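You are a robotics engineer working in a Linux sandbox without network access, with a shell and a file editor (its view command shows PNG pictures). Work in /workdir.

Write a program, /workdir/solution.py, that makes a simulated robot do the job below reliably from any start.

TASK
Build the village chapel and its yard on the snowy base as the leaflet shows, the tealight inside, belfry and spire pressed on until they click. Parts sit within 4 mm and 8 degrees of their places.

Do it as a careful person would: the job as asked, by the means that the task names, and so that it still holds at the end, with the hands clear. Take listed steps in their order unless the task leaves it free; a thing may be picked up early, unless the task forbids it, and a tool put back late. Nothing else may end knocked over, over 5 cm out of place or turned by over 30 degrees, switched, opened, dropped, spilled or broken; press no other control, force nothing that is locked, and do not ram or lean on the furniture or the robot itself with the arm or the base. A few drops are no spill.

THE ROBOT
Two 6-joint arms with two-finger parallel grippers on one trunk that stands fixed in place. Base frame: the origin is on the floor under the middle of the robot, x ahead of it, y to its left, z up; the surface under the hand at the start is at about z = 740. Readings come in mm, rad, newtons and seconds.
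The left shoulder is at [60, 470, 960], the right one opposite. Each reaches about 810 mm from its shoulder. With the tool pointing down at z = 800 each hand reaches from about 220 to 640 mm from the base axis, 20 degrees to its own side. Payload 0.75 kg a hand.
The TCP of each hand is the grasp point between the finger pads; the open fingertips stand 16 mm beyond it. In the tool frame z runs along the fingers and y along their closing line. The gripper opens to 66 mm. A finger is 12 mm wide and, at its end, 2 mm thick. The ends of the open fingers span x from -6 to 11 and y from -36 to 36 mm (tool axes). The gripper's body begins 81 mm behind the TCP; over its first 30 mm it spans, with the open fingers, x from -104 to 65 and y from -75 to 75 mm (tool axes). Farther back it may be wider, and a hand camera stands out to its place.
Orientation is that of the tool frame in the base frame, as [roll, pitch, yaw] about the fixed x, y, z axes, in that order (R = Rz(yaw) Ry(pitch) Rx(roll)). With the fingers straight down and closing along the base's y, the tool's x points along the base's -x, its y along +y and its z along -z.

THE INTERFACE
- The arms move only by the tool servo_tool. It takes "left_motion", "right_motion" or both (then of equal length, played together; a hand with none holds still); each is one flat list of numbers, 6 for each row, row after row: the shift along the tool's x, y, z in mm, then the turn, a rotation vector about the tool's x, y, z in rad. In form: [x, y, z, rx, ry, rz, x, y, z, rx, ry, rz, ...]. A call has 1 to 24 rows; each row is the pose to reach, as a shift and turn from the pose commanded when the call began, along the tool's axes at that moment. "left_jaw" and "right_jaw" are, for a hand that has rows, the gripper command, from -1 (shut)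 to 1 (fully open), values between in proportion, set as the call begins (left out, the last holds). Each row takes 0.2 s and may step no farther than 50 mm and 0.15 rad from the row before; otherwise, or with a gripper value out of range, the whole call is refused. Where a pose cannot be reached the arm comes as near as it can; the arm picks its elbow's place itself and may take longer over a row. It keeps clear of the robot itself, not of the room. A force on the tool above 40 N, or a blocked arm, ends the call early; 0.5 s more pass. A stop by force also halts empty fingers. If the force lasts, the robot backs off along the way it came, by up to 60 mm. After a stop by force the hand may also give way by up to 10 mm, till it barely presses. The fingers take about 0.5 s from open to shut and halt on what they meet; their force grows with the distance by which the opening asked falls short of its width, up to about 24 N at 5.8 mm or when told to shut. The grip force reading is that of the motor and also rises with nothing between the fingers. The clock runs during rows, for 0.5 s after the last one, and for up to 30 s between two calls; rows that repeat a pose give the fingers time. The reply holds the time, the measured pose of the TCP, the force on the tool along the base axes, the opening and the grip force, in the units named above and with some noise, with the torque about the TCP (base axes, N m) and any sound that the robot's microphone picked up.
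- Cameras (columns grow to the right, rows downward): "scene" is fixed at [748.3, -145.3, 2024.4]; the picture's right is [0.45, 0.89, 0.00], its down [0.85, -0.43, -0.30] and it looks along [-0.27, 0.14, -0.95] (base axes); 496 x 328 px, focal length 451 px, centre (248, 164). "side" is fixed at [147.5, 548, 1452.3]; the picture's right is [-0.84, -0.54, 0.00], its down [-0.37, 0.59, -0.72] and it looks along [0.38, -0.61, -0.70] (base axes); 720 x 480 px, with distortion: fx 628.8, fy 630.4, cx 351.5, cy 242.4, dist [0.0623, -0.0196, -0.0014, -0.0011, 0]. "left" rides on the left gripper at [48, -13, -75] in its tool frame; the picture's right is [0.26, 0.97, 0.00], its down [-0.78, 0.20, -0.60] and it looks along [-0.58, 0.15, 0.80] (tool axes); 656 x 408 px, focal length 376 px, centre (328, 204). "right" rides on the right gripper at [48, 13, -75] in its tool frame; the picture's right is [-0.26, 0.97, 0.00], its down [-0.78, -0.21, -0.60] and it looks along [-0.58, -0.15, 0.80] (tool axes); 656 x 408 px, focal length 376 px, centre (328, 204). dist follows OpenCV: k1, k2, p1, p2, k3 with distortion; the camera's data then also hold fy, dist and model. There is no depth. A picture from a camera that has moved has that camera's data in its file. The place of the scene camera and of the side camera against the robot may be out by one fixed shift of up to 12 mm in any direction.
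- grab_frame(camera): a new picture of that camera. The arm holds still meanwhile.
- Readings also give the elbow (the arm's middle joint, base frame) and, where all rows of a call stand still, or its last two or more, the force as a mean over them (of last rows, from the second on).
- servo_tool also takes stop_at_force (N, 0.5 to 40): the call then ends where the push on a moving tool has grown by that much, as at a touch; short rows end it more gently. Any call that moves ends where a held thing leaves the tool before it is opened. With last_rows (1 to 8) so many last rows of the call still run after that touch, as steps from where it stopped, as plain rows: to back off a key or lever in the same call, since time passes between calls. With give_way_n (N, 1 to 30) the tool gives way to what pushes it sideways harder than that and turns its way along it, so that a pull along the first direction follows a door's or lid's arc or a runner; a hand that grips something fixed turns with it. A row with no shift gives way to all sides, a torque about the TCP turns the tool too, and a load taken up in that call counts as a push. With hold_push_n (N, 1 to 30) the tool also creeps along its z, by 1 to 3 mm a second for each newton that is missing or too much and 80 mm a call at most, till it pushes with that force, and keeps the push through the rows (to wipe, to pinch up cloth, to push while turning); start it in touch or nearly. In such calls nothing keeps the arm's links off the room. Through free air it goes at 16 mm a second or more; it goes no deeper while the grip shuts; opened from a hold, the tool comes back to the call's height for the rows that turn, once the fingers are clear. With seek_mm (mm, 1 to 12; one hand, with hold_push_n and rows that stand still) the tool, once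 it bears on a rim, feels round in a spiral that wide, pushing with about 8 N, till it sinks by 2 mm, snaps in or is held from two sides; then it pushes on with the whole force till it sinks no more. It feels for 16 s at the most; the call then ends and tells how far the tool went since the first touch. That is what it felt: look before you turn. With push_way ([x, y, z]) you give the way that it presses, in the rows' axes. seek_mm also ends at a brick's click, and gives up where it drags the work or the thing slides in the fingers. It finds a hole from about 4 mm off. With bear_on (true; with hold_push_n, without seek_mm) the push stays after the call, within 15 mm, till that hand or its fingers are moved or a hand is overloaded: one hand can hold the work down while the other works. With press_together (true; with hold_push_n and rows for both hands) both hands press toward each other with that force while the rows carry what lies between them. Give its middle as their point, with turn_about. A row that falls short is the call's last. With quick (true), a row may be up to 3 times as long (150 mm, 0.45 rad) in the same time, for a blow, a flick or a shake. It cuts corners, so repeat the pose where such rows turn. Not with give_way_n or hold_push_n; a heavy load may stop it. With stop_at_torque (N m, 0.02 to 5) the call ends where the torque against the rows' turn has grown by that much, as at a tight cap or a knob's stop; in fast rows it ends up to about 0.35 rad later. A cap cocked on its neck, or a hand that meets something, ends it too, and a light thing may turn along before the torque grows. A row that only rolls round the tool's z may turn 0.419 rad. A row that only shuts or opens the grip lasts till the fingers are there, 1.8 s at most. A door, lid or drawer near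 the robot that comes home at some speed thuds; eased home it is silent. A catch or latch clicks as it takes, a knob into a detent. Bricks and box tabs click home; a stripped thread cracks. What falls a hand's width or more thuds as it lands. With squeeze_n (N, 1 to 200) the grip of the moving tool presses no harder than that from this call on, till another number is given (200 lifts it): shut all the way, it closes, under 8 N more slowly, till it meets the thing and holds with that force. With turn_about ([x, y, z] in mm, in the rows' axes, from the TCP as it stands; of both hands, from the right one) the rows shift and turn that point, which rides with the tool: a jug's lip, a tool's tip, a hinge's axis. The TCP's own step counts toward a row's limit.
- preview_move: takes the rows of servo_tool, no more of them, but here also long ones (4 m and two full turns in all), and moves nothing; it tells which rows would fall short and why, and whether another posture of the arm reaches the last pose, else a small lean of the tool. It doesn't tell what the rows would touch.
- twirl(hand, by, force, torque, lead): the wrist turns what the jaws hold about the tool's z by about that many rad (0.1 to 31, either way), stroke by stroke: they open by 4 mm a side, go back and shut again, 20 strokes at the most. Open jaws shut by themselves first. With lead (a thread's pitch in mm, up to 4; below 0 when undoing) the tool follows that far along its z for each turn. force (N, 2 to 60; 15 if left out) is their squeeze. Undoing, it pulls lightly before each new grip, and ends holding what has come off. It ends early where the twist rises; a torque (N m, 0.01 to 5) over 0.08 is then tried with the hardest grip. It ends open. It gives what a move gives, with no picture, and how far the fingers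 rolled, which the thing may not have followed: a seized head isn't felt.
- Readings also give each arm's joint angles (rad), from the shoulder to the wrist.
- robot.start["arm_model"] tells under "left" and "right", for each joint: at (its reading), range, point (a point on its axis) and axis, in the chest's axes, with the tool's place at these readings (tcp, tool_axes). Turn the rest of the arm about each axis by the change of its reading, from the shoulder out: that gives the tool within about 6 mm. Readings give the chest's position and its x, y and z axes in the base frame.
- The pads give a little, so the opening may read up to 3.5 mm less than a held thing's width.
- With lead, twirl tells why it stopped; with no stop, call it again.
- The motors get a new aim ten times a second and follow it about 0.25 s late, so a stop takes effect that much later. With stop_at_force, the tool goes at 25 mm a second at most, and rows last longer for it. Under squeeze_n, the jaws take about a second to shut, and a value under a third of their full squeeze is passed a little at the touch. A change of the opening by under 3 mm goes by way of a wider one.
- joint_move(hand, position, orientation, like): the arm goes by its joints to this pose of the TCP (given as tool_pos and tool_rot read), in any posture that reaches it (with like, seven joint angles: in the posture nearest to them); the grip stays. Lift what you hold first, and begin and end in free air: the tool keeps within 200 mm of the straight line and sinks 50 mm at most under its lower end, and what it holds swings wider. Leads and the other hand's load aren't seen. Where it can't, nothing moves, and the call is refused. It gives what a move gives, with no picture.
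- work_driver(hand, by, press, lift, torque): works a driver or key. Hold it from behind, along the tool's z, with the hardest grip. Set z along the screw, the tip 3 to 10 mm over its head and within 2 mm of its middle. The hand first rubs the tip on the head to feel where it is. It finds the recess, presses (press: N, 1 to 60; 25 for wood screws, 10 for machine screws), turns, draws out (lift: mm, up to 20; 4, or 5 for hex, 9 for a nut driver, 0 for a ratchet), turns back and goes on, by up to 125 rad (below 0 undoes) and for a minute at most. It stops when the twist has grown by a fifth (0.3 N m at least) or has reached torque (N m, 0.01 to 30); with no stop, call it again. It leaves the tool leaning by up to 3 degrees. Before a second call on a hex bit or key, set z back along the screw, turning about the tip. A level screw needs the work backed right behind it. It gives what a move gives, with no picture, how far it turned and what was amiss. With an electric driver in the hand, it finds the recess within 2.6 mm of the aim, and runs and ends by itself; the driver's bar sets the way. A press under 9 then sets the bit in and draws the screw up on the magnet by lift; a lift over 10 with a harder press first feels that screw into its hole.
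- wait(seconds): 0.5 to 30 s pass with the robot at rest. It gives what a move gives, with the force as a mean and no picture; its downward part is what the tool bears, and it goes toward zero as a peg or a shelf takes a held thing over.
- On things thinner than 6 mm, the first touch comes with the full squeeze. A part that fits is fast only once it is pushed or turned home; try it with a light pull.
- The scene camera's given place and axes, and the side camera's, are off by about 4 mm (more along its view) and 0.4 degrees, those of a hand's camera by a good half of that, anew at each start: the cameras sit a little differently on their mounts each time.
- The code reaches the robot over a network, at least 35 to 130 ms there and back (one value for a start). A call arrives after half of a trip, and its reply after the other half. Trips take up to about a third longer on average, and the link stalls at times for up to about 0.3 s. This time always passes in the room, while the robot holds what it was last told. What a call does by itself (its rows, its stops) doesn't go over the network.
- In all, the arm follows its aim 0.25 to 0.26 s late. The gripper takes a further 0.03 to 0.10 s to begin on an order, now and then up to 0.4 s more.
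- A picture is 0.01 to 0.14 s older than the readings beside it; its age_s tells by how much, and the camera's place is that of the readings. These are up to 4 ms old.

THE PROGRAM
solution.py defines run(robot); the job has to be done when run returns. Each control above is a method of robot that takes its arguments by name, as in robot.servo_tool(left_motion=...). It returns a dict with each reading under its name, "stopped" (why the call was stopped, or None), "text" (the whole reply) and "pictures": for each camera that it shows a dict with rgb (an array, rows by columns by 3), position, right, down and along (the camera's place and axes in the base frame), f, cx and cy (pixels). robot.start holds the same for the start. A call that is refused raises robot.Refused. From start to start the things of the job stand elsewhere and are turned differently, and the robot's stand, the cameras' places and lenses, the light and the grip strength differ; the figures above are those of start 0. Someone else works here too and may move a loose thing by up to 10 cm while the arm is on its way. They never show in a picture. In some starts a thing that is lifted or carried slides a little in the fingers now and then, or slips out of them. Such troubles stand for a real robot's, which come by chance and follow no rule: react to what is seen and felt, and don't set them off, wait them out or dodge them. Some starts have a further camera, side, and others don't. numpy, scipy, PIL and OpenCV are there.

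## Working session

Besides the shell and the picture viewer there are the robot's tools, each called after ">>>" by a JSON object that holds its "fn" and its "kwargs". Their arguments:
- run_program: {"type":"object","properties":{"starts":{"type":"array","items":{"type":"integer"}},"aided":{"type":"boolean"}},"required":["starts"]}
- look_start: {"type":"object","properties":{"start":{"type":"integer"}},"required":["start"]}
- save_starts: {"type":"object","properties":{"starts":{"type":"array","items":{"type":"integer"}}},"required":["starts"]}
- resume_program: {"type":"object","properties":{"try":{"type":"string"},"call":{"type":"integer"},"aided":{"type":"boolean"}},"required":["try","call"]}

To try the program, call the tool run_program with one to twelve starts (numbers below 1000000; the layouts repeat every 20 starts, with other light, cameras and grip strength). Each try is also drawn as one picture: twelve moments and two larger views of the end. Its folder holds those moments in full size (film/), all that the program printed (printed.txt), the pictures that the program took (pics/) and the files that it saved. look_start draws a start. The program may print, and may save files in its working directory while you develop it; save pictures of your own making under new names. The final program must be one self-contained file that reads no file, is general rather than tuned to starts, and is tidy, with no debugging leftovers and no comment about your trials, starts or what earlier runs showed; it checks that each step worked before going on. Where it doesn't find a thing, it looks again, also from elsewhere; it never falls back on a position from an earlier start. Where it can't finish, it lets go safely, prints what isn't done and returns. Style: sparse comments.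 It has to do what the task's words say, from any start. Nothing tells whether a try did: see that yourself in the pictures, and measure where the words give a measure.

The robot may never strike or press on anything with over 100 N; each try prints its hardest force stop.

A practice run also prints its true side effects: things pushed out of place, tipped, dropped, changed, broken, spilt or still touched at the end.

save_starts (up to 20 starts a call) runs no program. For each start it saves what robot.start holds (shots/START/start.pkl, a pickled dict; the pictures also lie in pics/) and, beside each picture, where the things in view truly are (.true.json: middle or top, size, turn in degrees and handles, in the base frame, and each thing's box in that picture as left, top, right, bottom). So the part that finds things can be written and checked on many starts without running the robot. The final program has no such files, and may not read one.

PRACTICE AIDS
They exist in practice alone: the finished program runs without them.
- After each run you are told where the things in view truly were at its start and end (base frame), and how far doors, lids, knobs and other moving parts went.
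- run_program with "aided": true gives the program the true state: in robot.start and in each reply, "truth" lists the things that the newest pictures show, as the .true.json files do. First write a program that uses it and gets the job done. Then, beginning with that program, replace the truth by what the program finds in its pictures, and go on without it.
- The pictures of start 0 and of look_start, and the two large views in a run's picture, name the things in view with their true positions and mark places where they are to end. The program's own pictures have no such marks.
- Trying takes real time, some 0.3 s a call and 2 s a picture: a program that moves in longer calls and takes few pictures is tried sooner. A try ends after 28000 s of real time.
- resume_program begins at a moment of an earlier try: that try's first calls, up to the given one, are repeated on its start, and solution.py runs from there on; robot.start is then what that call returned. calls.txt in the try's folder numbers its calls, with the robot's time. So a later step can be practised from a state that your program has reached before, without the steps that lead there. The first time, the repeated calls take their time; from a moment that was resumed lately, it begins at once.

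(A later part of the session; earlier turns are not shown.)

```bash
cd /workdir && cat src/d_parts.py src/e_world.py
```

```text
# ---------------------------------------------------------------- the kit
# Parts have z = 0 at their lowest point; the base, rack and strip have it at their top.

CHAPEL_X, TAB = -20, 10
GABLE_SLOTS = {"door gable": -12, "window gable": 62}
FENCE_SLOTS = [(-113, -42, 90), (-72, -82, 0), (40, -82, 0), (113, -42, 90)]
HOLES = {"tree 1": (-106, 65), "tree 2": (96, 16), "tall tree": (80, 68), "lantern": (-72, -46), "snowman": (50, -40)}
RACKED = ["fence 1", "fence 2", "fence 3", "fence 4", "wall 1", "wall 2", "door gable", "window gable"]
LINED_UP = ["snowman", "tree 1", "tree 2", "lantern", "tall tree"]
RECESS, EAVES, RIDGE, BELFRY = 11.0, 44.8, 76.5, 32.1
TOP, BOTH = (1,), (0, 1)


def base_shape():
    marks = [(rect(CHAPEL_X, y, 50.6, 5.6), HOLE, TOP) for y in GABLE_SLOTS.values()]
    marks += [(rect(x, y, *((4.6, 56.6) if a else (56.6, 4.6))), HOLE, TOP) for x, y, a in FENCE_SLOTS]
    marks += [(disc(x, y, 3.1, 12), HOLE, TOP) for x, y in HOLES.values()]
    marks += [(rect(CHAPEL_X, -31 - 18 * i, 26, 14), STONE, TOP) for i in range(4)]
    marks += [(disc(CHAPEL_X, 25, 18.3, 32), SHADE, TOP)]
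    return ([Prism(rect(0, 0, 250, 190), -14.7, 0, SNOW, marks=marks, side=SHADE, step=6),
             Prism(rect(0, 0, 254, 194), -20, -14.7, WOOD, step=12)], [block((-127, 127), (-97, 97), (-20, 0))])


def board_shape(w, h):
    return [Prism(rect(0, 0, w, h), -16.4, 0, WOOD, step=6)], [block((-w / 2, w / 2), (-h / 2, h / 2), (-16.4, 0))]


def leaflet_shape():
    lean = turn(EX, 60)
    return ([Prism(rect(0, 152, 420, 297), -2, 0, PAPER, lean, step=10)],
            [apply(lean, block((-215, 215), (0, 305), (-20, 2)))])


def plate(poly, half, paint, marks=(), more=()):
    return ([Prism(poly, -half, half, paint, UPRIGHT, marks), *more],
            [np.array([(x, y, z) for x, z in poly for y in (-half, half)], float)])


def gable_shape(marks):
    return plate(mirrored([(25, 0), (25, TAB), (50, TAB), (50, 65.2), (40.3, 74.8), (40.3, 42.1), (34, 42.1),
                           (34, 81.2), (0, 115.2)]), 2.5, BLUE, marks)


def window(y, r):
    return [(disc(0, y, r, 20), WHITE, BOTH), (disc(0, y, r - 2.2, 20), GOLD, BOTH)]


def wall_shape():
    marks = [(arch(x, 13.6 + t, 46.1 - t, 9.7 - t), paint, BOTH) for x in (-16, 16) for t, paint in ((0, WHITE), (2.2, GOLD))]
    return plate(mirrored([(34, 0), (34, 32.7), (40.2, 32.7), (40.2, 0), (50, 0), (50, 63.7)]), 2.5, BLUE, marks)


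def fence_shape():
    poly = [(-28, 0), (28, 0)]
    for x in (24, 12, 0, -12, -24):
        poly += [(x + 4, 13)] * (x < 24) + [(x + 4, 36.7), (x, 41.6), (x - 4, 36.7)] + [(x - 4, 13)] * (x > -24)
    return plate(poly, 2, WHITE, more=[Prism(rect(0, 29.3, 50, 4.6), -1.7, 1.7, WHITE, UPRIGHT)])


def peg(z, height):
    return [(3.8, z, WOOD), (3.8, z + height - 2.6, WOOD), (2.8, z + height, WOOD), (0, z + height, WOOD)]


def roof_shape():
    slabs = mirrored([(0, 60.2), (61, 0), (63.9, 3.3), (0, 67)])
    ridge = mirrored([(0, 64.3), (7.6, 61.1), (7.6, RIDGE)])
    return ([Prism(slabs, -56, 56, SNOW, UPRIGHT, step=4), Prism(ridge, -55.5, 55.5, RED, UPRIGHT), Lathe(peg(RIDGE, 12.5))],
            [np.array([(x, y, z) for x, z in poly for y in (-56, 56)], float) for poly in (slabs, ridge)]
            + [rounded((4, RIDGE), (4, RIDGE + 12.5))])


def figure(paint, rows, *hulls):
    return [Lathe([(0, 0, paint), (2.75, 0, paint), (2.75, TAB, paint)] + rows)], [rounded(*rows) for rows in hulls]


def tree_shape(paint, low, r, z, top):
    return figure(WOOD, [(7.3, TAB, WOOD), (7.3, 17, paint), (low, 19.5, paint), (r, z, paint), (1.9, top, paint), (0, top, paint)],
                  [(3, 0), (r, 20), (r, z), (2, top)])


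def ball(r, z, a0, a1, n):
    return [(r * np.cos(a), z + r * np.sin(a), WHITE) for a in np.linspace(a0, a1, n) * DEG]


SHAPES = {
    "base": base_shape(), "rack": board_shape(116, 311), "strip": board_shape(280, 40), "leaflet": leaflet_shape(),
    "door gable": gable_shape([(arch(0, TAB, 60.4, 15.2), WHITE, BOTH), (arch(0, TAB, 57, 12), RED, BOTH)] + window(80.2, 10.2)),
    "window gable": gable_shape(window(60.1, 19.3)),
    "wall": wall_shape(), "fence": fence_shape(), "roof": roof_shape(),
    "tealight": ([Lathe([(0, 0, WAX), (17.9, 0, WAX), (17.9, 23.2, WHITE), (2.5, 23.2, GOLD), (4.5, 29, GOLD),
                         (0.8, 42, GOLD), (0, 42, GOLD)])], [rounded((18, 0), (18, 24)), rounded((4.5, 24), (3, 42))]),
    "belfry": ([Lathe([(0, 0, WAX), (14, 0, WAX), (14, BELFRY, WHITE)] + peg(BELFRY, 10))],
               [rounded((14, 0), (14, BELFRY)), rounded((4, BELFRY), (4, BELFRY + 11))]),
    "spire": ([Lathe([(0, 0, GOLD), (15.9, 0, GOLD), (15.9, 11.2, GOLD), (5.9, 28.1, GOLD), (0.6, 54, GOLD), (0, 54, GOLD)])],
              [rounded((15.7, 0), (15.7, 11.7), (5.8, 29)), rounded((5.8, 29), (1, 55))]),
    "lantern": figure(BLACK, [(6.4, TAB, BLACK), (6.4, 15.9, BLACK), (2.4, 23.4, BLACK), (2.4, 64.1, GOLD), (6.6, 64.1, GOLD),
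                              (8.4, 77.9, BLACK), (8.5, 77.9, BLACK), (0.3, 87.4, BLACK)],
                      [(3, 0), (6.4, 10), (6.4, 16), (3, 64)], [(6.6, 64), (8.5, 78), (1, 87.4)]),
    "snowman": figure(WHITE, ball(13.4, 23.6, -66, 52, 8)[:-1] + [(8.9, 34.2, RED), (8.9, 37.2, RED)]
                      + ball(9.5, 42.3, -30, 40, 5)[:-1] + [(6.5, 49.4, BLACK), (8.7, 49.4, BLACK), (8.7, 50.6, BLACK),
                                                           (5.7, 50.6, BLACK), (5.7, 60.4, BLACK), (0, 60.4, BLACK)],
                      [(3, 0), (13.4, 20), (13.4, 27), (9, 36)], [(9, 36), (9.5, 42), (8.7, 51)], [(5.7, 51), (5.7, 60.4)]),
    "tree": tree_shape(GREEN, 11.2, 15.9, 25.6, 70), "tall tree": tree_shape(TINSEL, 14.6, 18.1, 26.5, 100),
}


def kind(name):
    return name.rstrip(" 1234")


def finger_hulls():
    blade = np.vstack([block((-0.7, 8.3), (0, 1.5), (15, 15)), block((-24.3, 20.7), (6, 23.9), (-40, -40))])
    knuckle = [(18.8 + x, y, z - 52.2) for x, z in disc(0, 0, 10.6, 8) for y in (5.7, 25.6)]
    knuckle = np.vstack([knuckle, block((-25.5, 18.5), (5.7, 24), (-64, -40)), block((-18, 20), (-1, 20), (-81, -70))])
    return [[Hull(blade * [1, s, 1], FINGER, traced=-20), Hull(knuckle * [1, s, 1], HIDDEN)] for s in (1, -1)]


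def palm_hulls(sign):
    bracket = [(x, y, z) for x, z in ((-101, -97), (-113, -120), (-70, -144), (-57, -120), (-30, -142), (-30, -124))
               for y in (-24, 24)]
    return [Hull(points, HIDDEN) for points in (block((-26, 36), (-75, 75), (-110, -81)), np.array(bracket, float),
                                                block((-34, 34), (-32, 32), (-220, -105)),
                                                block((47, 65), (4 * sign, 25 * sign), (-92, -77)))]


FINGERS = finger_hulls()
LIMBS = [Hull(block((-42, 42), (-42, 42), (-30, UPPER + 30)), HIDDEN), Hull(block((-34, 34), (-38, 38), (-30, FORE + 20)), HIDDEN)]
FURNITURE = [Hull(block((230, 1000), (-900, 900), (600, TABLE_Z))), Hull(block((-300, 185), (-700, 700), (600, 840))),
             Hull(block((500, 1000), (-900, -430), (600, 900)))]

STORES = {**{name: ("rack", pose((0, 39 * i - 136.5, -10.3))) for i, name in enumerate(RACKED)},
          **{name: ("strip", pose((60 * i - 120, 0, -10.3))) for i, name in enumerate(LINED_UP)}}
SUPPORTS = {"belfry": "roof", "spire": "belfry"}
PLACES = {  # on the base, or on the part's support
    "tealight": pose((CHAPEL_X, 25, -RECESS)), "roof": pose((CHAPEL_X, 24.2, EAVES)),
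    "belfry": pose((0, 0, RIDGE)), "spire": pose((0, 0, BELFRY)),
    "wall 1": pose((CHAPEL_X + 37, 25, 0)) @ turn(EZ, 90), "wall 2": pose((CHAPEL_X - 37, 25, 0)) @ turn(EZ, 90),
    **{name: pose((CHAPEL_X, y, -TAB)) for name, y in GABLE_SLOTS.items()},
    **{name: pose((x, y, -TAB)) for name, (x, y) in HOLES.items()},
    **{f"fence {4 - i}": pose((x, y, -TAB)) @ turn(EZ, a) for i, (x, y, a) in enumerate(FENCE_SLOTS)},
}


# ---------------------------------------------------------------- where things are

ENOUGH = {"base": 0.7, "rack": 0.6, "strip": 0.55, "tall tree": 0.4}  # shares of the edges that must be met


def spread(x, y, z, rx, ry, rz):
    """Standard deviations of a pose, from mm and degrees."""
    return np.array([x, y, z, rx * DEG, ry * DEG, rz * DEG])


def lattice(*axes):
    return np.stack(np.meshgrid(*axes, indexing="ij"), -1).reshape(-1, len(axes))


class Frame:
    """A body or camera, posed against a parent, with six entries in the common estimate."""

    def __init__(self, world, name, parent=None, T=None, sd=np.zeros(6)):
        self.world, self.name, self.kind = world, name, kind(name)
        self.solids, hulls = SHAPES.get(self.kind, ([], []))
        self.hulls = [Hull(points) for points in hulls]
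        self.cols = world.allot(self, 6)
        self.put(parent, T, sd)

    def put(self, parent, T, sd):
        self.parent, self.T = parent, T
        self.world.P[self.cols] = self.world.P[:, self.cols] = 0
        self.loosen(sd)

    def loosen(self, sd, about=np.eye(4)):
        """Allow for an unseen shift and turn about a frame that is given in this one."""
        A = carried(inv(about)) * sd
        self.world.P[self.cols, self.cols] += A @ A.T

    def attach(self, parent):
        """Change the parent, and keep the pose and what is known of it."""
        T, J = self.pose(), self.jacobian()
        if parent is not None:
            T = inv(parent.pose()) @ T
            J = J - carried(T) @ parent.jacobian()
        A = np.eye(len(self.world.P))
        A[self.cols] = J
        self.world.P = A @ self.world.P @ A.T
        self.parent, self.T = parent, T

    def known(self):
        return self.T is not None and (self.parent is None or self.parent.known())

    def pose(self):
        return self.T if self.parent is None else self.parent.pose() @ self.T

    def middle(self):
        box = np.vstack([h.box for h in self.hulls])
        return apply(self.pose(), (box.min(0) + box.max(0)) / 2)

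    def jacobian(self):
        J = np.zeros((6, len(self.world.P))) if self.parent is None else carried(self.T) @ self.parent.jacobian()
        J[:, self.cols] += np.eye(6)
        return J

    def against(self, other, at=np.eye(4)):
        """How a frame in this one moves against another body, with turns as mm at a finger's length."""
        J = carried(at) @ self.jacobian() - carried(inv(other.pose()) @ self.pose() @ at) @ other.jacobian()
        return J * np.array([1, 1, 1, 30, 30, 30])[:, None]

    def state(self):
        return self.T

    def correct(self, state, d):
        self.T = None if state is None else nudge(state, d)


class Finger:
    kind = "finger"

    def __init__(self, arm, sign):
        self.arm, self.sign, self.solids = arm, sign, FINGERS[sign < 0]

    def offset(self):
        return pose((0, self.sign * self.arm.gap / 2, 0))

    def pose(self):
        return self.arm.pose() @ self.offset()

    def jacobian(self):
        return carried(self.offset()) @ self.arm.jacobian()


class View:
    """The edges of some bodies in one picture, as functions of a whitened change u of the estimate."""

    def __init__(self, world, pic, camera, bodies):
        self.world, self.pic, self.bodies, self.frames = world, pic, bodies, [camera] + bodies
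        A = np.vstack([f.jacobian() for f in self.frames])
        self.misfit = np.concatenate([spread(*[0.03] * 3, *[0.01] * 3)] + [
            spread(0.25, 0.25, 0.5, 1.2, 1.2, 0.1) if "tree" in b.kind else spread(*[0.1] * 3, *[0.12] * 3) for b in bodies]) ** 2
        self.L = np.linalg.cholesky(A @ world.P @ A.T + np.diag(self.misfit))
        self.white = np.linalg.inv(self.L).T
        self.gain = world.P @ A.T @ self.white
        self.before = [f.state() for f in world.frames]
        self.u = np.zeros(len(A))
        self.poses = [f.pose() for f in self.frames]

    def move(self, u):
        self.u = u
        self.world.correct(self.gain @ u, self.before)
        extra = (self.misfit * (self.white @ u)).reshape(-1, 6)
        self.poses = [nudge(f.pose(), d) for f, d in zip(self.frames, extra)]

    def edges(self, most=220):
        items = [(b.solids, T) for b, T in zip(self.bodies, self.poses[1:])] + self.world.scenery(self.bodies)
        return Edges(self.pic, self.poses[0], items, range(len(self.bodies)), most)

    def points(self, E):
        """The edge points in the camera's frame, and how they move with u."""
        Xc, ways = np.zeros((len(E.X), 3)), np.zeros((len(E.X), 3, len(self.u)))
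        for i, T in enumerate(self.poses[1:]):
            k, M, L = E.owner == i, inv(self.poses[0]) @ T, self.L[6 * i + 6:6 * i + 12]
            Xc[k] = apply(M, E.X[k])
            ways[k] = M[:3, :3] @ (L[:3] + np.cross(L[3:].T, E.X[k, None]).transpose(0, 2, 1))
        return Xc, ways - self.L[:3] - np.cross(self.L[3:6].T, Xc[:, None]).transpose(0, 2, 1)

    def pixels(self, E):
        Xc, ways = self.points(E)
        G = self.pic.f / Xc[:, 2:, None] * (ways[:, :2] - Xc[:, :2, None] / Xc[:, 2:, None] * ways[:, 2:])
        return self.pic.project(Xc), G

    def weights(self, E):
        return np.where(E.crease, 0.3, 1) * np.where(E.bristly, 0.12, 1)

    def lock(self):
        """Search the picture along the estimate's least certain modes; gives the doubt left, in pixels."""
        E = self.edges(120)
        if (~E.crease).sum() < 12:
            return None
        G = self.pixels(E)[1]
        _, size, modes = np.linalg.svd(G.reshape(-1, len(self.u)) / np.sqrt(len(G)), full_matrices=False)
        n = min(3, (size > 1.3).sum())
        if n == 0:
            return size[0]
        step = max(2.0, (np.prod(5.6 * size[:n]) / 50000) ** (1 / n))
        grid = lattice(*[np.arange(-int(2.8 * s / step + 0.5), 2.8 * s / step + 0.5) * step / s for s in size[:n]])
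        Xc, ways = self.points(E)
        score = E.agreement(self.pic, Xc, ways @ modes[:n].T, grid) * np.exp(-0.015 * (grid ** 2).sum(1))
        self.move(grid[score.argmax()] @ modes[:n])
        return max(step / 2, size[n])

    def fit(self):
        """Bring the model's edges onto the picture's; gives, for the bodies in view, the share that were met."""
        doubt = self.lock()
        if doubt is None:
            return {}
        reach = np.clip(2.5 * doubt + 1, 2.5, 10)
        while True:
            E = self.edges()
            if (~E.crease).sum() < 12:
                return {}
            d, quality = E.match(self.pic, E.uv, reach)
            goal = (E.uv * E.across).sum(1) + d
            for _ in range(4):
                uv, G = self.pixels(E)
                r, J = goal - (uv * E.across).sum(1), np.einsum("ni,nij->nj", E.across, G)
                w = quality * (quality > 0.1) * self.weights(E) / (1 + (r / (0.35 * reach)) ** 2) ** 2
                self.H = J.T * w @ J + np.eye(len(self.u))
                self.move(self.u + np.linalg.solve(self.H, J.T * w @ r - self.u))
            if reach <= 2:
                self.met = (quality > 0.12) & (abs(r) < np.where(self.weights(E) < 1, 1.6, 1.0))
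                self.E = E
                met = {body: self.met[(E.owner == i) & ~E.crease] for i, body in enumerate(self.bodies)}
                return {body: m.mean() for body, m in met.items() if len(m) >= 12}
            reach = max(2, reach * 0.55)

    def promise(self, interest):
        """By how much such a picture would lessen the variance of some rows of the estimate."""
        E = self.edges(100)
        J = np.einsum("ni,nij->nj", E.across, self.pixels(E)[1])
        one, A = np.eye(len(self.u)), interest @ self.gain
        return np.trace(A @ (one - np.linalg.inv(J.T * (0.4 * self.weights(E)) @ J + one)) @ A.T)

    def accept(self):
        self.world.P -= self.gain @ (np.eye(len(self.u)) - np.linalg.inv(self.H)) @ self.gain.T

    def reject(self):
        self.move(0 * self.u)


class World:
    """One Kalman estimate of the arms' errors, the cameras' mounts and all the bodies."""

    def __init__(self):
        self.P, self.frames, self.arms, self.bodies, self.sounds = np.zeros((0, 0)), [], {}, {}, ""
        for name in ["base", "rack", "strip", "leaflet", "roof", "tealight", "belfry", "spire"] + RACKED + LINED_UP:
            self.bodies[name] = Frame(self, name)
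        for name, (board, T) in STORES.items():
            play = (0.4, 0.1, 0.2) if name in RACKED else (0.7, 0.7, 0)
            self[name].put(self[board], T, spread(0.3, 0.3, 0.1, *play))

    def __getitem__(self, name):
        return self.bodies[name]

    def allot(self, frame, n):
        self.frames.append(frame)
        self.P = np.pad(self.P, (0, n))
        return slice(len(self.P) - n, len(self.P))

    def correct(self, dx, states=None):
        for frame, state in zip(self.frames, states or [f.state() for f in self.frames]):
            frame.correct(state, dx[frame.cols])

    def measure(self, J, error, sd):
        """Take in that J times the change of the estimate is error."""
        K = self.P @ J.T @ np.linalg.inv(J @ self.P @ J.T + np.diag(np.square(sd)))
        self.P -= K @ J @ self.P
        self.P = (self.P + self.P.T) / 2
        self.correct(K @ error)

    def present(self):
        return [b for b in self.bodies.values() if b.known()]

    def carried_by(self, parent):
        return [b for b in self.present() if b.parent is parent]

    def scenery(self, but=()):
        shown = self.present() + [f for arm in self.arms.values() for f in arm.fingers]
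        return [(b.solids, b.pose()) for b in shown if b not in but] + [x for arm in self.arms.values() for x in arm.limbs()]

    def register(self, pic, camera, bodies, enough=None):
        """Fit bodies to a picture; tells for each one that is in view whether it was met."""
        seen, bodies = {}, list(dict.fromkeys(bodies))
        while bodies:
            view = View(self, pic, camera, bodies)
            spare = {b: share - (enough or ENOUGH.get(b.kind, 0.45)) for b, share in view.fit().items()}
            worst = min(spare, key=spare.get, default=None)
            if worst is not None and spare[worst] >= 0:
                view.accept()
                return {**seen, **dict.fromkeys(spare, True)}
            view.reject()
            if worst is None:
                break
            bodies.remove(worst)
            seen[worst] = False
        return seen

    def scan(self, pic, camera, body, box, yaws=(0,), step=2.0):
        """The best place for a body, with what it carries, that stands on the table inside a box; and its score."""
        kept, body.T = body.T, np.eye(4)
        group = [body] + self.carried_by(body)
        local = [b.pose() for b in group]
        body.T = kept
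        T = camera.pose()
        height = TABLE_Z - min(0, body.solids[-1].box[:, 2].min()) * (body.kind in ("base", "rack", "strip"))
        tile = 0.3 * (T[2, 3] - TABLE_Z)
        mids = [np.linspace(lo, hi, 2 * int((hi - lo) / tile) + 3)[1::2] for lo, hi in box]
        grid = lattice(*[np.arange(lo - m[0], m[0] - lo, step * tile / 0.3 / pic.f) for (lo, _), m in zip(box, mids)])
        best = (0, None)
        for x, y, yaw in lattice(*mids, yaws):
            where = pose((x, y, height)) @ turn(EZ, yaw)
            poses = np.array([where @ M for M in local])
            E = Edges(pic, T, [(b.solids, M) for b, M in zip(group, poses)], range(len(group)), 150)
            if (~E.crease).sum() >= 12:
                M = (inv(T) @ poses)[E.owner]
                Xc = np.einsum("nij,nj->ni", M[:, :3, :3], E.X) + M[:, :3, 3]
                score = E.agreement(pic, Xc, np.tile(T[:2, :3].T, (len(Xc), 1, 1)), grid)
                if score.max() > best[0]:
                    best = (score.max(), pose((*grid[score.argmax()], 0)) @ where)
        return best
```

```bash
cd /workdir && cat src/f_arm.py src/g_plan.py
```

```text
# ---------------------------------------------------------------- arms

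ARM_DOUBT = np.r_[0.02, 0.02, 0.025, 0.05, 0.045, 0.05, 7, 7, 4]
SLACK = spread(0.5, 0.5, 0.5, 0.12, 0.12, 0.12)
PLAY = np.array([3.0, 21.0, 8.0, 2.2, 3.5, 4.5]) / 1000
JITTER = spread(0.45, 0.45, 0.45, 0.16, 0.16, 0.16)
OPEN = 66.0


def limb_frame(a, b, side):
    z = (b - a) / norm(b - a)
    return pose(a, np.array([np.cross(side, z), side, z]).T)


class Arm:
    """One arm: where it truly is, and how to bring it somewhere in spite of its friction."""

    def __init__(self, world, robot, side):
        self.world, self.robot, self.side, self.chain = world, robot, side, Chain(side)
        world.arms[side] = self
        self.cols = world.allot(self, 15)
        self.error = np.zeros(15)  # joint offsets, shift of the shoulder, slack at the tool
        world.P[self.cols, self.cols] = np.diag(np.r_[ARM_DOUBT, SLACK] ** 2)
        mount = turn(EZ, 15 * self.chain.sign) @ pose((50, 0, -75)) @ turn(EY, -37) @ turn(EZ, 90)
        self.camera = Frame(world, "camera", self, mount, spread(2.2, 2.2, 2.2, 0.25, 0.25, 0.25))
        self.fingers, self.palm = [Finger(self, 1), Finger(self, -1)], palm_hulls(self.chain.sign)
        self.clouds = [np.vstack([h.cloud(step) for h, step in hulls]) for hulls in (
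            zip(FINGERS[0], (4.5, 8)), [(h, 14) for h in self.palm], [(LIMBS[0], 35)], [(LIMBS[1], 25)])]
        self.q = self.chain.read(robot.start, side)
        self.command, self.grip, self.caution = self.q.copy(), None, 45
        self.friction = np.r_[np.zeros(6), PLAY]  # middles and half widths of the joints' dead bands
        self.friction_doubt = np.diag(np.r_[0.002, 0.008, 0.008, 0.002, 0.003, 0.002, 0.2 * PLAY] ** 2)
        self.sample = Picture(robot.start["pictures"][side])
        self.note(robot.start)

    def known(self):
        return True

    def state(self):
        return self.error

    def correct(self, state, d):
        self.error, self.now = state + d, None

    def pose(self, q=None):
        if q is not None:
            return pose(self.error[6:9]) @ nudge(self.chain.tool(q + self.error[:6]), self.error[9:])
        if self.now is None:
            self.now = self.pose(self.q)
        return self.now

    def jacobian(self):
        J = np.zeros((6, len(self.world.P)))
        J[:, self.cols] = np.c_[self.chain.jacobian(self.q + self.error[:6]),
                                np.vstack([self.pose()[:3, :3].T, np.zeros((3, 3))]), np.eye(6)]
        return J

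    def solve(self, T, near=None):
        """The readings at which the tool is truly at T, or None."""
        q = self.chain.solve(pose(-self.error[6:9]) @ T @ inv(nudge(np.eye(4), self.error[9:])), near)
        if q is None:
            return None
        within = np.clip(q - self.error[:6], Q_LOW, Q_HIGH)
        return within if norm(within + self.error[:6] - q) < 0.012 else None

    def links(self, q):
        _, points, axes = self.chain.joints(q + self.error[:6])
        points = points + self.error[6:9]
        return limb_frame(points[1], points[2], axes[1]), limb_frame(points[2], points[4], axes[2])

    def limbs(self):
        return [(self.palm, self.pose())] + [([h], T) for h, T in zip(LIMBS, self.links(self.q))]

    def other(self):
        return self.world.arms[SIDES[self.side == "left"]]

    def note(self, reading):
        q = self.chain.read(reading, self.side)
        keep = min(0.975, np.exp(-norm(q - self.q) / 0.5))
        k = slice(self.cols.start + 9, self.cols.stop)
        self.world.P[k] *= keep
        self.world.P[:, k] *= keep
        self.world.P[k, k] += np.diag((1 - keep ** 2) * SLACK ** 2)
        self.error = self.error * np.r_[np.ones(9), np.full(6, keep)]
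        self.q, self.now = q, None
        self.gap = reading[self.side + "_finger_gap"]
        self.force = np.array(reading[self.side + "_wrist_force"])

    def heard(self, reply):
        for arm in self.world.arms.values():
            arm.note(reply)
        self.reply = reply
        self.world.sounds += str(reply.get("heard", ""))

    def anchor(self):
        """Make the commanded pose a known one."""
        T = self.chain.tool(self.q + self.middle(self.q))
        reply = self.robot.joint_move(hand=self.side, position=T[:3, 3].tolist(),
                                      orientation=Rotation.from_matrix(T[:3, :3]).as_euler("xyz").tolist(),
                                      like=np.insert(self.q, 2, 0).tolist())
        self.command = self.q + self.middle(self.q)
        self.heard(reply)

    def send(self, commands, jaw=None, **options):
        """Command these joint angles in turn; False if the robot stopped short."""
        rows = []
        for a, b in zip([self.command] + commands, commands):
            pace = np.array([self.chain.jacobian(a + (b - a) * s) @ (b - a) for s in np.linspace(0, 1, 5)])
            n = int(max(norm(pace[:, :3]).max() / 45, norm(pace[:, 3:]).max() / 0.13, abs(b - a).max() / 0.2)) + 1
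            rows += [a + (b - a) * (i + 1) / n for i in range(n)]
        if jaw is not None:
            options[self.side + "_jaw"] = float(np.clip(jaw / 33 - 1, -1, 1))
        for i in range(0, len(rows), 24):
            T = self.chain.tool(self.command)
            motion = np.ravel([between(T, self.chain.tool(q)) for q in rows[i:i + 24]])
            self.heard(self.robot.servo_tool(**{self.side + "_motion": motion.tolist()}, **options))
            self.command = rows[i:i + 24][-1]
            if self.reply["stopped"]:
                self.command = self.q.copy()
                self.friction_doubt[:6, :6] += np.eye(6) * 0.01 ** 2
                return False
        return True

    def middle(self, q):
        """How far the command must lie off these angles, at the middle of the dead bands."""
        lever = norm(self.chain.tool(q)[:2, 3] - self.chain.shoulder[:2])
        return self.friction[:6] + np.array([0, -0.038 * (lever - 200), 0.017 * (lever - 320), 0, 0, 0]) / 1000

    def jitter(self):
        """Covariance of the scatter in the motors' aims."""
        A = np.linalg.pinv(self.chain.jacobian(self.q)) * JITTER
        return A @ A.T + np.eye(6) * 0.0007 ** 2

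    def aims(self, path):
        """Commands that take the joints along a path, and how far each turns in its last direction."""
        least, last, run, commands = 0.4 * np.sqrt(np.diag(self.jitter())), self.q, np.zeros(6), []
        for q in path:
            turns = abs(q - last) > least
            run = np.where(turns, q - last + run * (run * (q - last) > 0), run)
            last = np.where(turns, q, last)
            commands.append(q + self.middle(q) + np.sign(run) * self.friction[6:])
        return commands, run

    def follow(self, path, free=True, **options):
        before, (commands, run) = self.q, self.aims(path)
        if not self.send(commands + commands[-1:], **options):
            return False
        moved = min(norm(self.q - before), 0.6)
        self.friction_doubt[:6, :6] += np.diag((0.0002 + moved * np.array([2, 14, 12, 3, 4, 3]) / 1000) ** 2)
        self.friction_doubt[:6, :6] += 0.02 * self.jitter()
        k = np.flatnonzero(abs(run) > 1.3 * np.sqrt(np.diag(self.jitter())))
        if free and len(k):
            H, P = np.c_[np.eye(6), np.diag(np.sign(run))][k], self.friction_doubt
            gain = P @ H.T @ np.linalg.inv(H @ P @ H.T + self.jitter()[np.ix_(k, k)])
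            self.friction = self.friction + gain @ (path[-1] - self.q)[k]
            self.friction[6:] = np.clip(self.friction[6:], 0.3 * PLAY, 1.8 * PLAY)
            self.friction_doubt = P - gain @ H @ P
        return True

    def line(self, T, step, start=None):
        """Readings along the straight way to T, or None."""
        start = self.pose() if start is None else start
        d = between(start, T)
        n = int(max(norm(d[:3]) / step, norm(d[3:]) / (step / 250))) + 1
        path = [self.q]
        for i in range(n):
            path.append(self.solve(nudge(start, d * (i + 1) / n), path[-1]))
            if path[-1] is None:
                return None
        return path[1:]

    def slide(self, T, step=12, **options):
        path = self.line(T, step)
        return path is not None and self.follow(path, **options)

    def settle(self, T, within=0.7, tries=3, point=np.zeros(3)):
        """Bring the tool to T, till a point of it is that near to where it should be."""
        for _ in range(tries):
            d = between(self.pose(), T)
            if norm(d[:3] + np.cross(d[3:], point)) < within and norm(d[3:]) < within / 80:
                return True
            if not self.slide(T):
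                return False
        return True

    def ease(self):
        """Stop pushing."""
        return self.send([self.q + self.middle(self.q)] * 2)

    def set_jaw(self, gap, **options):
        return self.send([self.q + self.middle(self.q)] * 4, jaw=gap, **options)

    def picture(self):
        reply = self.robot.grab_frame(camera=self.side)
        self.world.sounds += str(reply.get("heard", ""))
        return Picture(reply["pictures"][self.side])


# ---------------------------------------------------------------- planning

PAD = np.array([2.6, 0, 10.5])


class Room:
    """What one arm, and what it carries, has to keep clear of."""

    def __init__(self, arm, skip=(), extra=(), alone=False, near=False):
        world, other = arm.world, arm.other()
        self.arm = arm
        hulls = [(h, np.eye(4), 0) for h in FURNITURE] + [(h, T, 0) for body, T in extra for h in body.hulls]
        hulls += [(h, b.pose(), 0) for b in world.present() if b not in skip and b.parent is not arm for h in b.hulls]
        if not alone:
            parts = other.limbs() + [(f.solids, f.pose()) for f in other.fingers]
            hulls += [(h, T, 0 if near else 12) for solids, T in parts for h in solids]
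        hulls = [(h, T, margin + arm.caution) for h, T, margin in hulls]
        self.planes = [(h.planes @ inv(T) - [0, 0, 0, margin]).astype(np.float32) for h, T, margin in hulls]
        self.middles = np.array([apply(T, h.middle) for h, T, _ in hulls])
        self.radii = np.array([h.radius + margin for h, _, margin in hulls])
        self.all, self.first = np.vstack(self.planes), np.cumsum([0] + [len(p) for p in self.planes[:-1]])
        held = [apply(b.T, h.cloud(7)) for b in world.carried_by(arm) for h in b.hulls]
        self.load = np.vstack(held) if held else None

    def distance(self, X, most=30.0):
        middle = (X.min(0) + X.max(0)) / 2
        radius = norm(X - middle).max() + most
        near = np.maximum.reduceat(self.all[:, :3] @ middle + self.all[:, 3], self.first) < radius
        near = np.flatnonzero(near & (norm(self.middles - middle) < self.radii + radius))
        X = np.vstack([X.T, np.ones(len(X))]).astype(np.float32)
        return min([most] + [(self.planes[i] @ X).max(0).min() for i in near])

    def hand(self, T, gap):
        finger = self.arm.clouds[0] + [0, gap / 2, 0]
        return min(self.distance(apply(T, np.vstack([finger, finger * [1, -1, 1]]))),
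                   self.distance(apply(T, self.arm.clouds[1])) - 2)

    def clearance(self, q, gap, loaded=True):
        T = self.arm.pose(q)
        found = [self.hand(T, gap)] + [self.distance(apply(M, X)) for M, X in zip(self.arm.links(q), self.arm.clouds[2:])]
        return min(found + [self.distance(apply(T, self.load))] if loaded and self.load is not None else found)

    def steps(self, a, b, step):
        n = int(abs(b - a) @ [600, 600, 450, 200, 250, 120] / 1.5 / step) + 1
        return [a + (b - a) * (i + 1) / n for i in range(n)]

    def route(self, goal, gap):
        """Joint angles at the corners of a free way to the goal, or None."""
        arm = self.arm
        nodes = [arm.q, goal, home(arm)] + retreats(arm, arm.q) + retreats(arm, goal)
        for wide, aside in ((20, 35), (10, 70), (4, 0)):
            way = self.connect(nodes, gap, wide)
            if way or not aside:
                return way
            nodes += [q for end in nodes[:2] for q in sidesteps(arm, end, aside) if self.clearance(q, gap) > wide / 3]

    def connect(self, nodes, gap, wide):
        """The shortest way through some of the nodes, from the first to the second, that is so wide between its ends."""
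        ends = [(self.clearance(q, gap), self.arm.pose(q)[:3, 3]) for q in nodes[:2]]

        def free(a, b):
            for q in self.steps(a, b, min(12, wide + 2))[::-1]:
                p = self.arm.pose(q)[:3, 3]
                if self.clearance(q, gap) < min([wide] + [c - 2 + wide * norm(p - tip) / 130 for c, tip in ends]):
                    return False
            return True

        length = norm((np.array(nodes)[:, None] - nodes) * [6, 6, 4, 2, 2, 0.7]) + 0.2
        checked = set()
        while True:
            far, before = dijkstra(length, indices=0, return_predecessors=True)
            if far[1] == np.inf:
                return None
            way = [1]
            while way[0]:
                way.insert(0, before[way[0]])
            for i, j in zip(way, way[1:]):
                if (i, j) not in checked and not free(nodes[i], nodes[j]):
                    length[i, j] = length[j, i] = np.inf
                    break
                checked.add((i, j))
            else:
                return [nodes[i] for i in way]


def home(arm):
    return np.array([0.1, -0.25, 1.55, 0, 1.55, 0.1])


def retreats(arm, q):
    """Postures above and behind this one."""
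    T = arm.pose(q)
    inward = np.r_[arm.chain.shoulder[:2] - T[:2, 3], 0]
    inward /= norm(inward)
    shifts = [up * EZ + back * inward for up, back in ((25, 0), (60, 0), (110, 15), (170, 40), (230, 90), (120, 130))]
    found = [arm.solve(pose(shift) @ T, q) for shift in shifts + [-70 * T[:3, 2] + 10 * EZ]]
    return [q for q in found if q is not None]


def sidesteps(arm, q, far):
    found = [arm.solve(pose((x, y, up)) @ arm.pose(q), q) for x, y in disc(0, 0, far, 8) for up in (5, far)]
    return [q for q in found if q is not None]


def awkward(q):
    """A cost for postures near full stretch, a straight wrist or a limit."""
    if q is None or not 0.12 < q[4] < 1.8 or abs(q[3]) > 2.2 or abs(q[5]) > 2.85 or q[1] > 1.175:
        return np.inf
    return (8 * max(0, 0.5 - (q[2] - ELBOW)) ** 2 + 6 * max(0, 0.45 - q[4]) ** 2 + 0.3 * max(0, abs(q[3]) - 1) ** 2
            + max(0, abs(q[5]) - 2.5) + 200 * max(0, q[1] - 1.1) ** 2)


def cramped(clearance):
    return np.inf if clearance < 1.0 else 4 / clearance


ANY_WAY, TWO_WAYS = tuple(range(0, 360, 15)), (0, 180)
ACROSS = turn(EZ, 90)
Grip = namedtuple("Grip", "cost T opening width")
Move = namedtuple("Move", "cost arm grip seat")


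def pinch(pads, opening, width, tilts=(0, 65), frame=np.eye(4)):
    """Grips that close along a frame's y, the pads at places (x, z, cost) and the fingers leaning toward +x."""
    return [Grip(cost + (tilt / 60) ** 2 + 0.1 * flip,
                 frame @ pose((x, 0, z)) @ turn(EY, 180 - tilt) @ turn(EZ, 180 * flip) @ pose(-PAD), opening, width)
            for x, z, cost in pads for tilt in range(tilts[0], tilts[1] + 1, 5) for flip in (0, 1)]


class Handling:
    """How a kind of part is held and set in.

    turns: those that change nothing in its shape; facing: it has a front all the same;
    levels: heights over its place at which it may catch; rise: the height from which it must come straight down.
    """

    def __init__(self, grips, turns=ANY_WAY, facing=False, levels=(TAB,), rise=None):
        self.grips, self.turns, self.facing = sorted(grips, key=lambda grip: grip.cost), turns, facing
        self.levels, self.rise = levels, rise or levels[0]


GABLE = Handling(pinch([(0, 97, 0), (-14, 87, 0.1), (-24, 77, 0.3), (-44.5, 56, 0.9)], 20, 5, (0, 80)), TWO_WAYS, True, (9.1,))
HANDLING = {
    "base": Handling(pinch([(0, -0.5, 0)], 18.2, 16, (-65, 65), pose((CHAPEL_X, -1.1, 0))), (0,)),
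    "door gable": GABLE, "window gable": GABLE,
    "wall": Handling(pinch([(0, 52, 0), (12, 53, 0.1), (-12, 53, 0.1), (22, 54, 0.2), (-22, 54, 0.2), (-49, 52, 0.9)],
                           16, 5, (0, 75)), TWO_WAYS, levels=(68, 38.7, 32.6), rise=72),
    "fence": Handling(pinch([(0, 29.5, 0), (-12, 29.5, 0.2), (12, 29.5, 0.2), (-24, 29, 0.6), (24, 29, 0.6)], 16, 4)
                      + pinch([(0, 25, 0.6)], OPEN, 56, frame=ACROSS), TWO_WAYS),
    "roof": Handling(pinch([(x, 72, abs(x) / 40) for x in (-14, -25, -36, -47, 14)], 32, 15.4, frame=ACROSS),
                     TWO_WAYS, levels=(), rise=60),
    "tealight": Handling(pinch([(0, 19, 0)], 54, 36), levels=(RECESS,)),
    "belfry": Handling(pinch([(0, 20, 0)], 46, 28), levels=(12.5,)),
    "spire": Handling(pinch([(0, 10, 0)], 48, 31.4)),
    "tree": Handling(pinch([(0, 24, 0)], 46, 22) + pinch([(0, 42, 3)], 40, 20)),
    "tall tree": Handling(pinch([(0, 23, 0)], 52, 26) + pinch([(0, 52, 3)], 42, 22)),
    "lantern": Handling(pinch([(0, 73, 0)], 32, 15)),
    "snowman": Handling(pinch([(0, 43, 0)], 36, 19), facing=True),
}


def hold_cost(room, where, grip, rise):
    """The cost of holding a part at a place, and of coming there from above."""
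    arm, T = room.arm, where @ grip.T
    q = arm.solve(T)
    cost = awkward(q)
    if cost < np.inf:
        cost = max(cost, awkward(arm.solve(raised(T, rise), q)))
    if cost < np.inf:
        cost += cramped(min(room.clearance(q, grip.opening, False), room.hand(raised(T, rise / 2), grip.opening) + 2))
    return cost


def plan_move(arm, source, seat, limit=np.inf):
    """The best way for one arm to bring a part from a pose to a seat."""
    how, target = HANDLING[seat.part.kind], seat.pose()
    room, best = Room(arm, [seat.part], alone=True), Move(limit, None, None, None)
    for grip in how.grips:
        if grip.cost + 0.27 > best.cost:
            break
        there = np.array([hold_cost(room, target @ turn(EZ, a), grip, seat.rise + 16) for a in how.turns])
        if grip.cost + there.min() < best.cost:
            here = np.array([hold_cost(room, source @ turn(EZ, a), grip, 25) for a in how.turns])
            i, j = [(here + there).argmin()] * 2 if how.facing else (here.argmin(), there.argmin())
            if grip.cost + here[i] + there[j] < best.cost:
                best = Move(grip.cost + here[i] + there[j], arm, grip._replace(T=turn(EZ, how.turns[i]) @ grip.T),
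                            seat.turned(how.turns[j] - how.turns[i]))
    return best


def viewpoints(arm, bodies, point, interest=None, distances=(170, 230, 300), heights=(20, 38, 58), avoid=()):
    """Postures that aim a hand's camera at a point; first those where it learns most about the rows of interest."""
    room, world, here, options = Room(arm), arm.world, arm.q, []
    back = turn(EX, -5) @ inv(arm.camera.T)
    for far, up, around in itertools.product(distances, heights, range(0, 360, 20)):
        eye = pose(point) @ turn(EZ, around) @ turn(EY, 90 + up) @ pose((0, 0, -far))
        found = [arm.solve(eye @ turn(EZ, roll) @ back) for roll in range(0, 360, 30)]
        found = [(awkward(q) + 0.05 * norm(q - here), q) for q in found if q is not None]
        options += sorted(found, key=lambda f: f[0])[:1]
    options = [(cost, q) for cost, q in sorted(options, key=lambda f: f[0])
               if cost < 1.5 and all(norm(q - a) > 0.3 for a in avoid) and room.clearance(q, arm.gap) > 15]
    if interest is None:
        return [q for _, q in options]
    scored, prior = [], np.trace(interest @ world.P @ interest.T)
    for cost, q in options[::len(options) // 24 + 1]:
        arm.q, arm.now = q, None
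        learnt = View(world, arm.sample, arm.camera, bodies).promise(interest)
        scored.append((np.log(prior - learnt) + 0.3 * cost, q))
    arm.q, arm.now = here, None
    return [q for _, q in sorted(scored, key=lambda s: s[0])]
```

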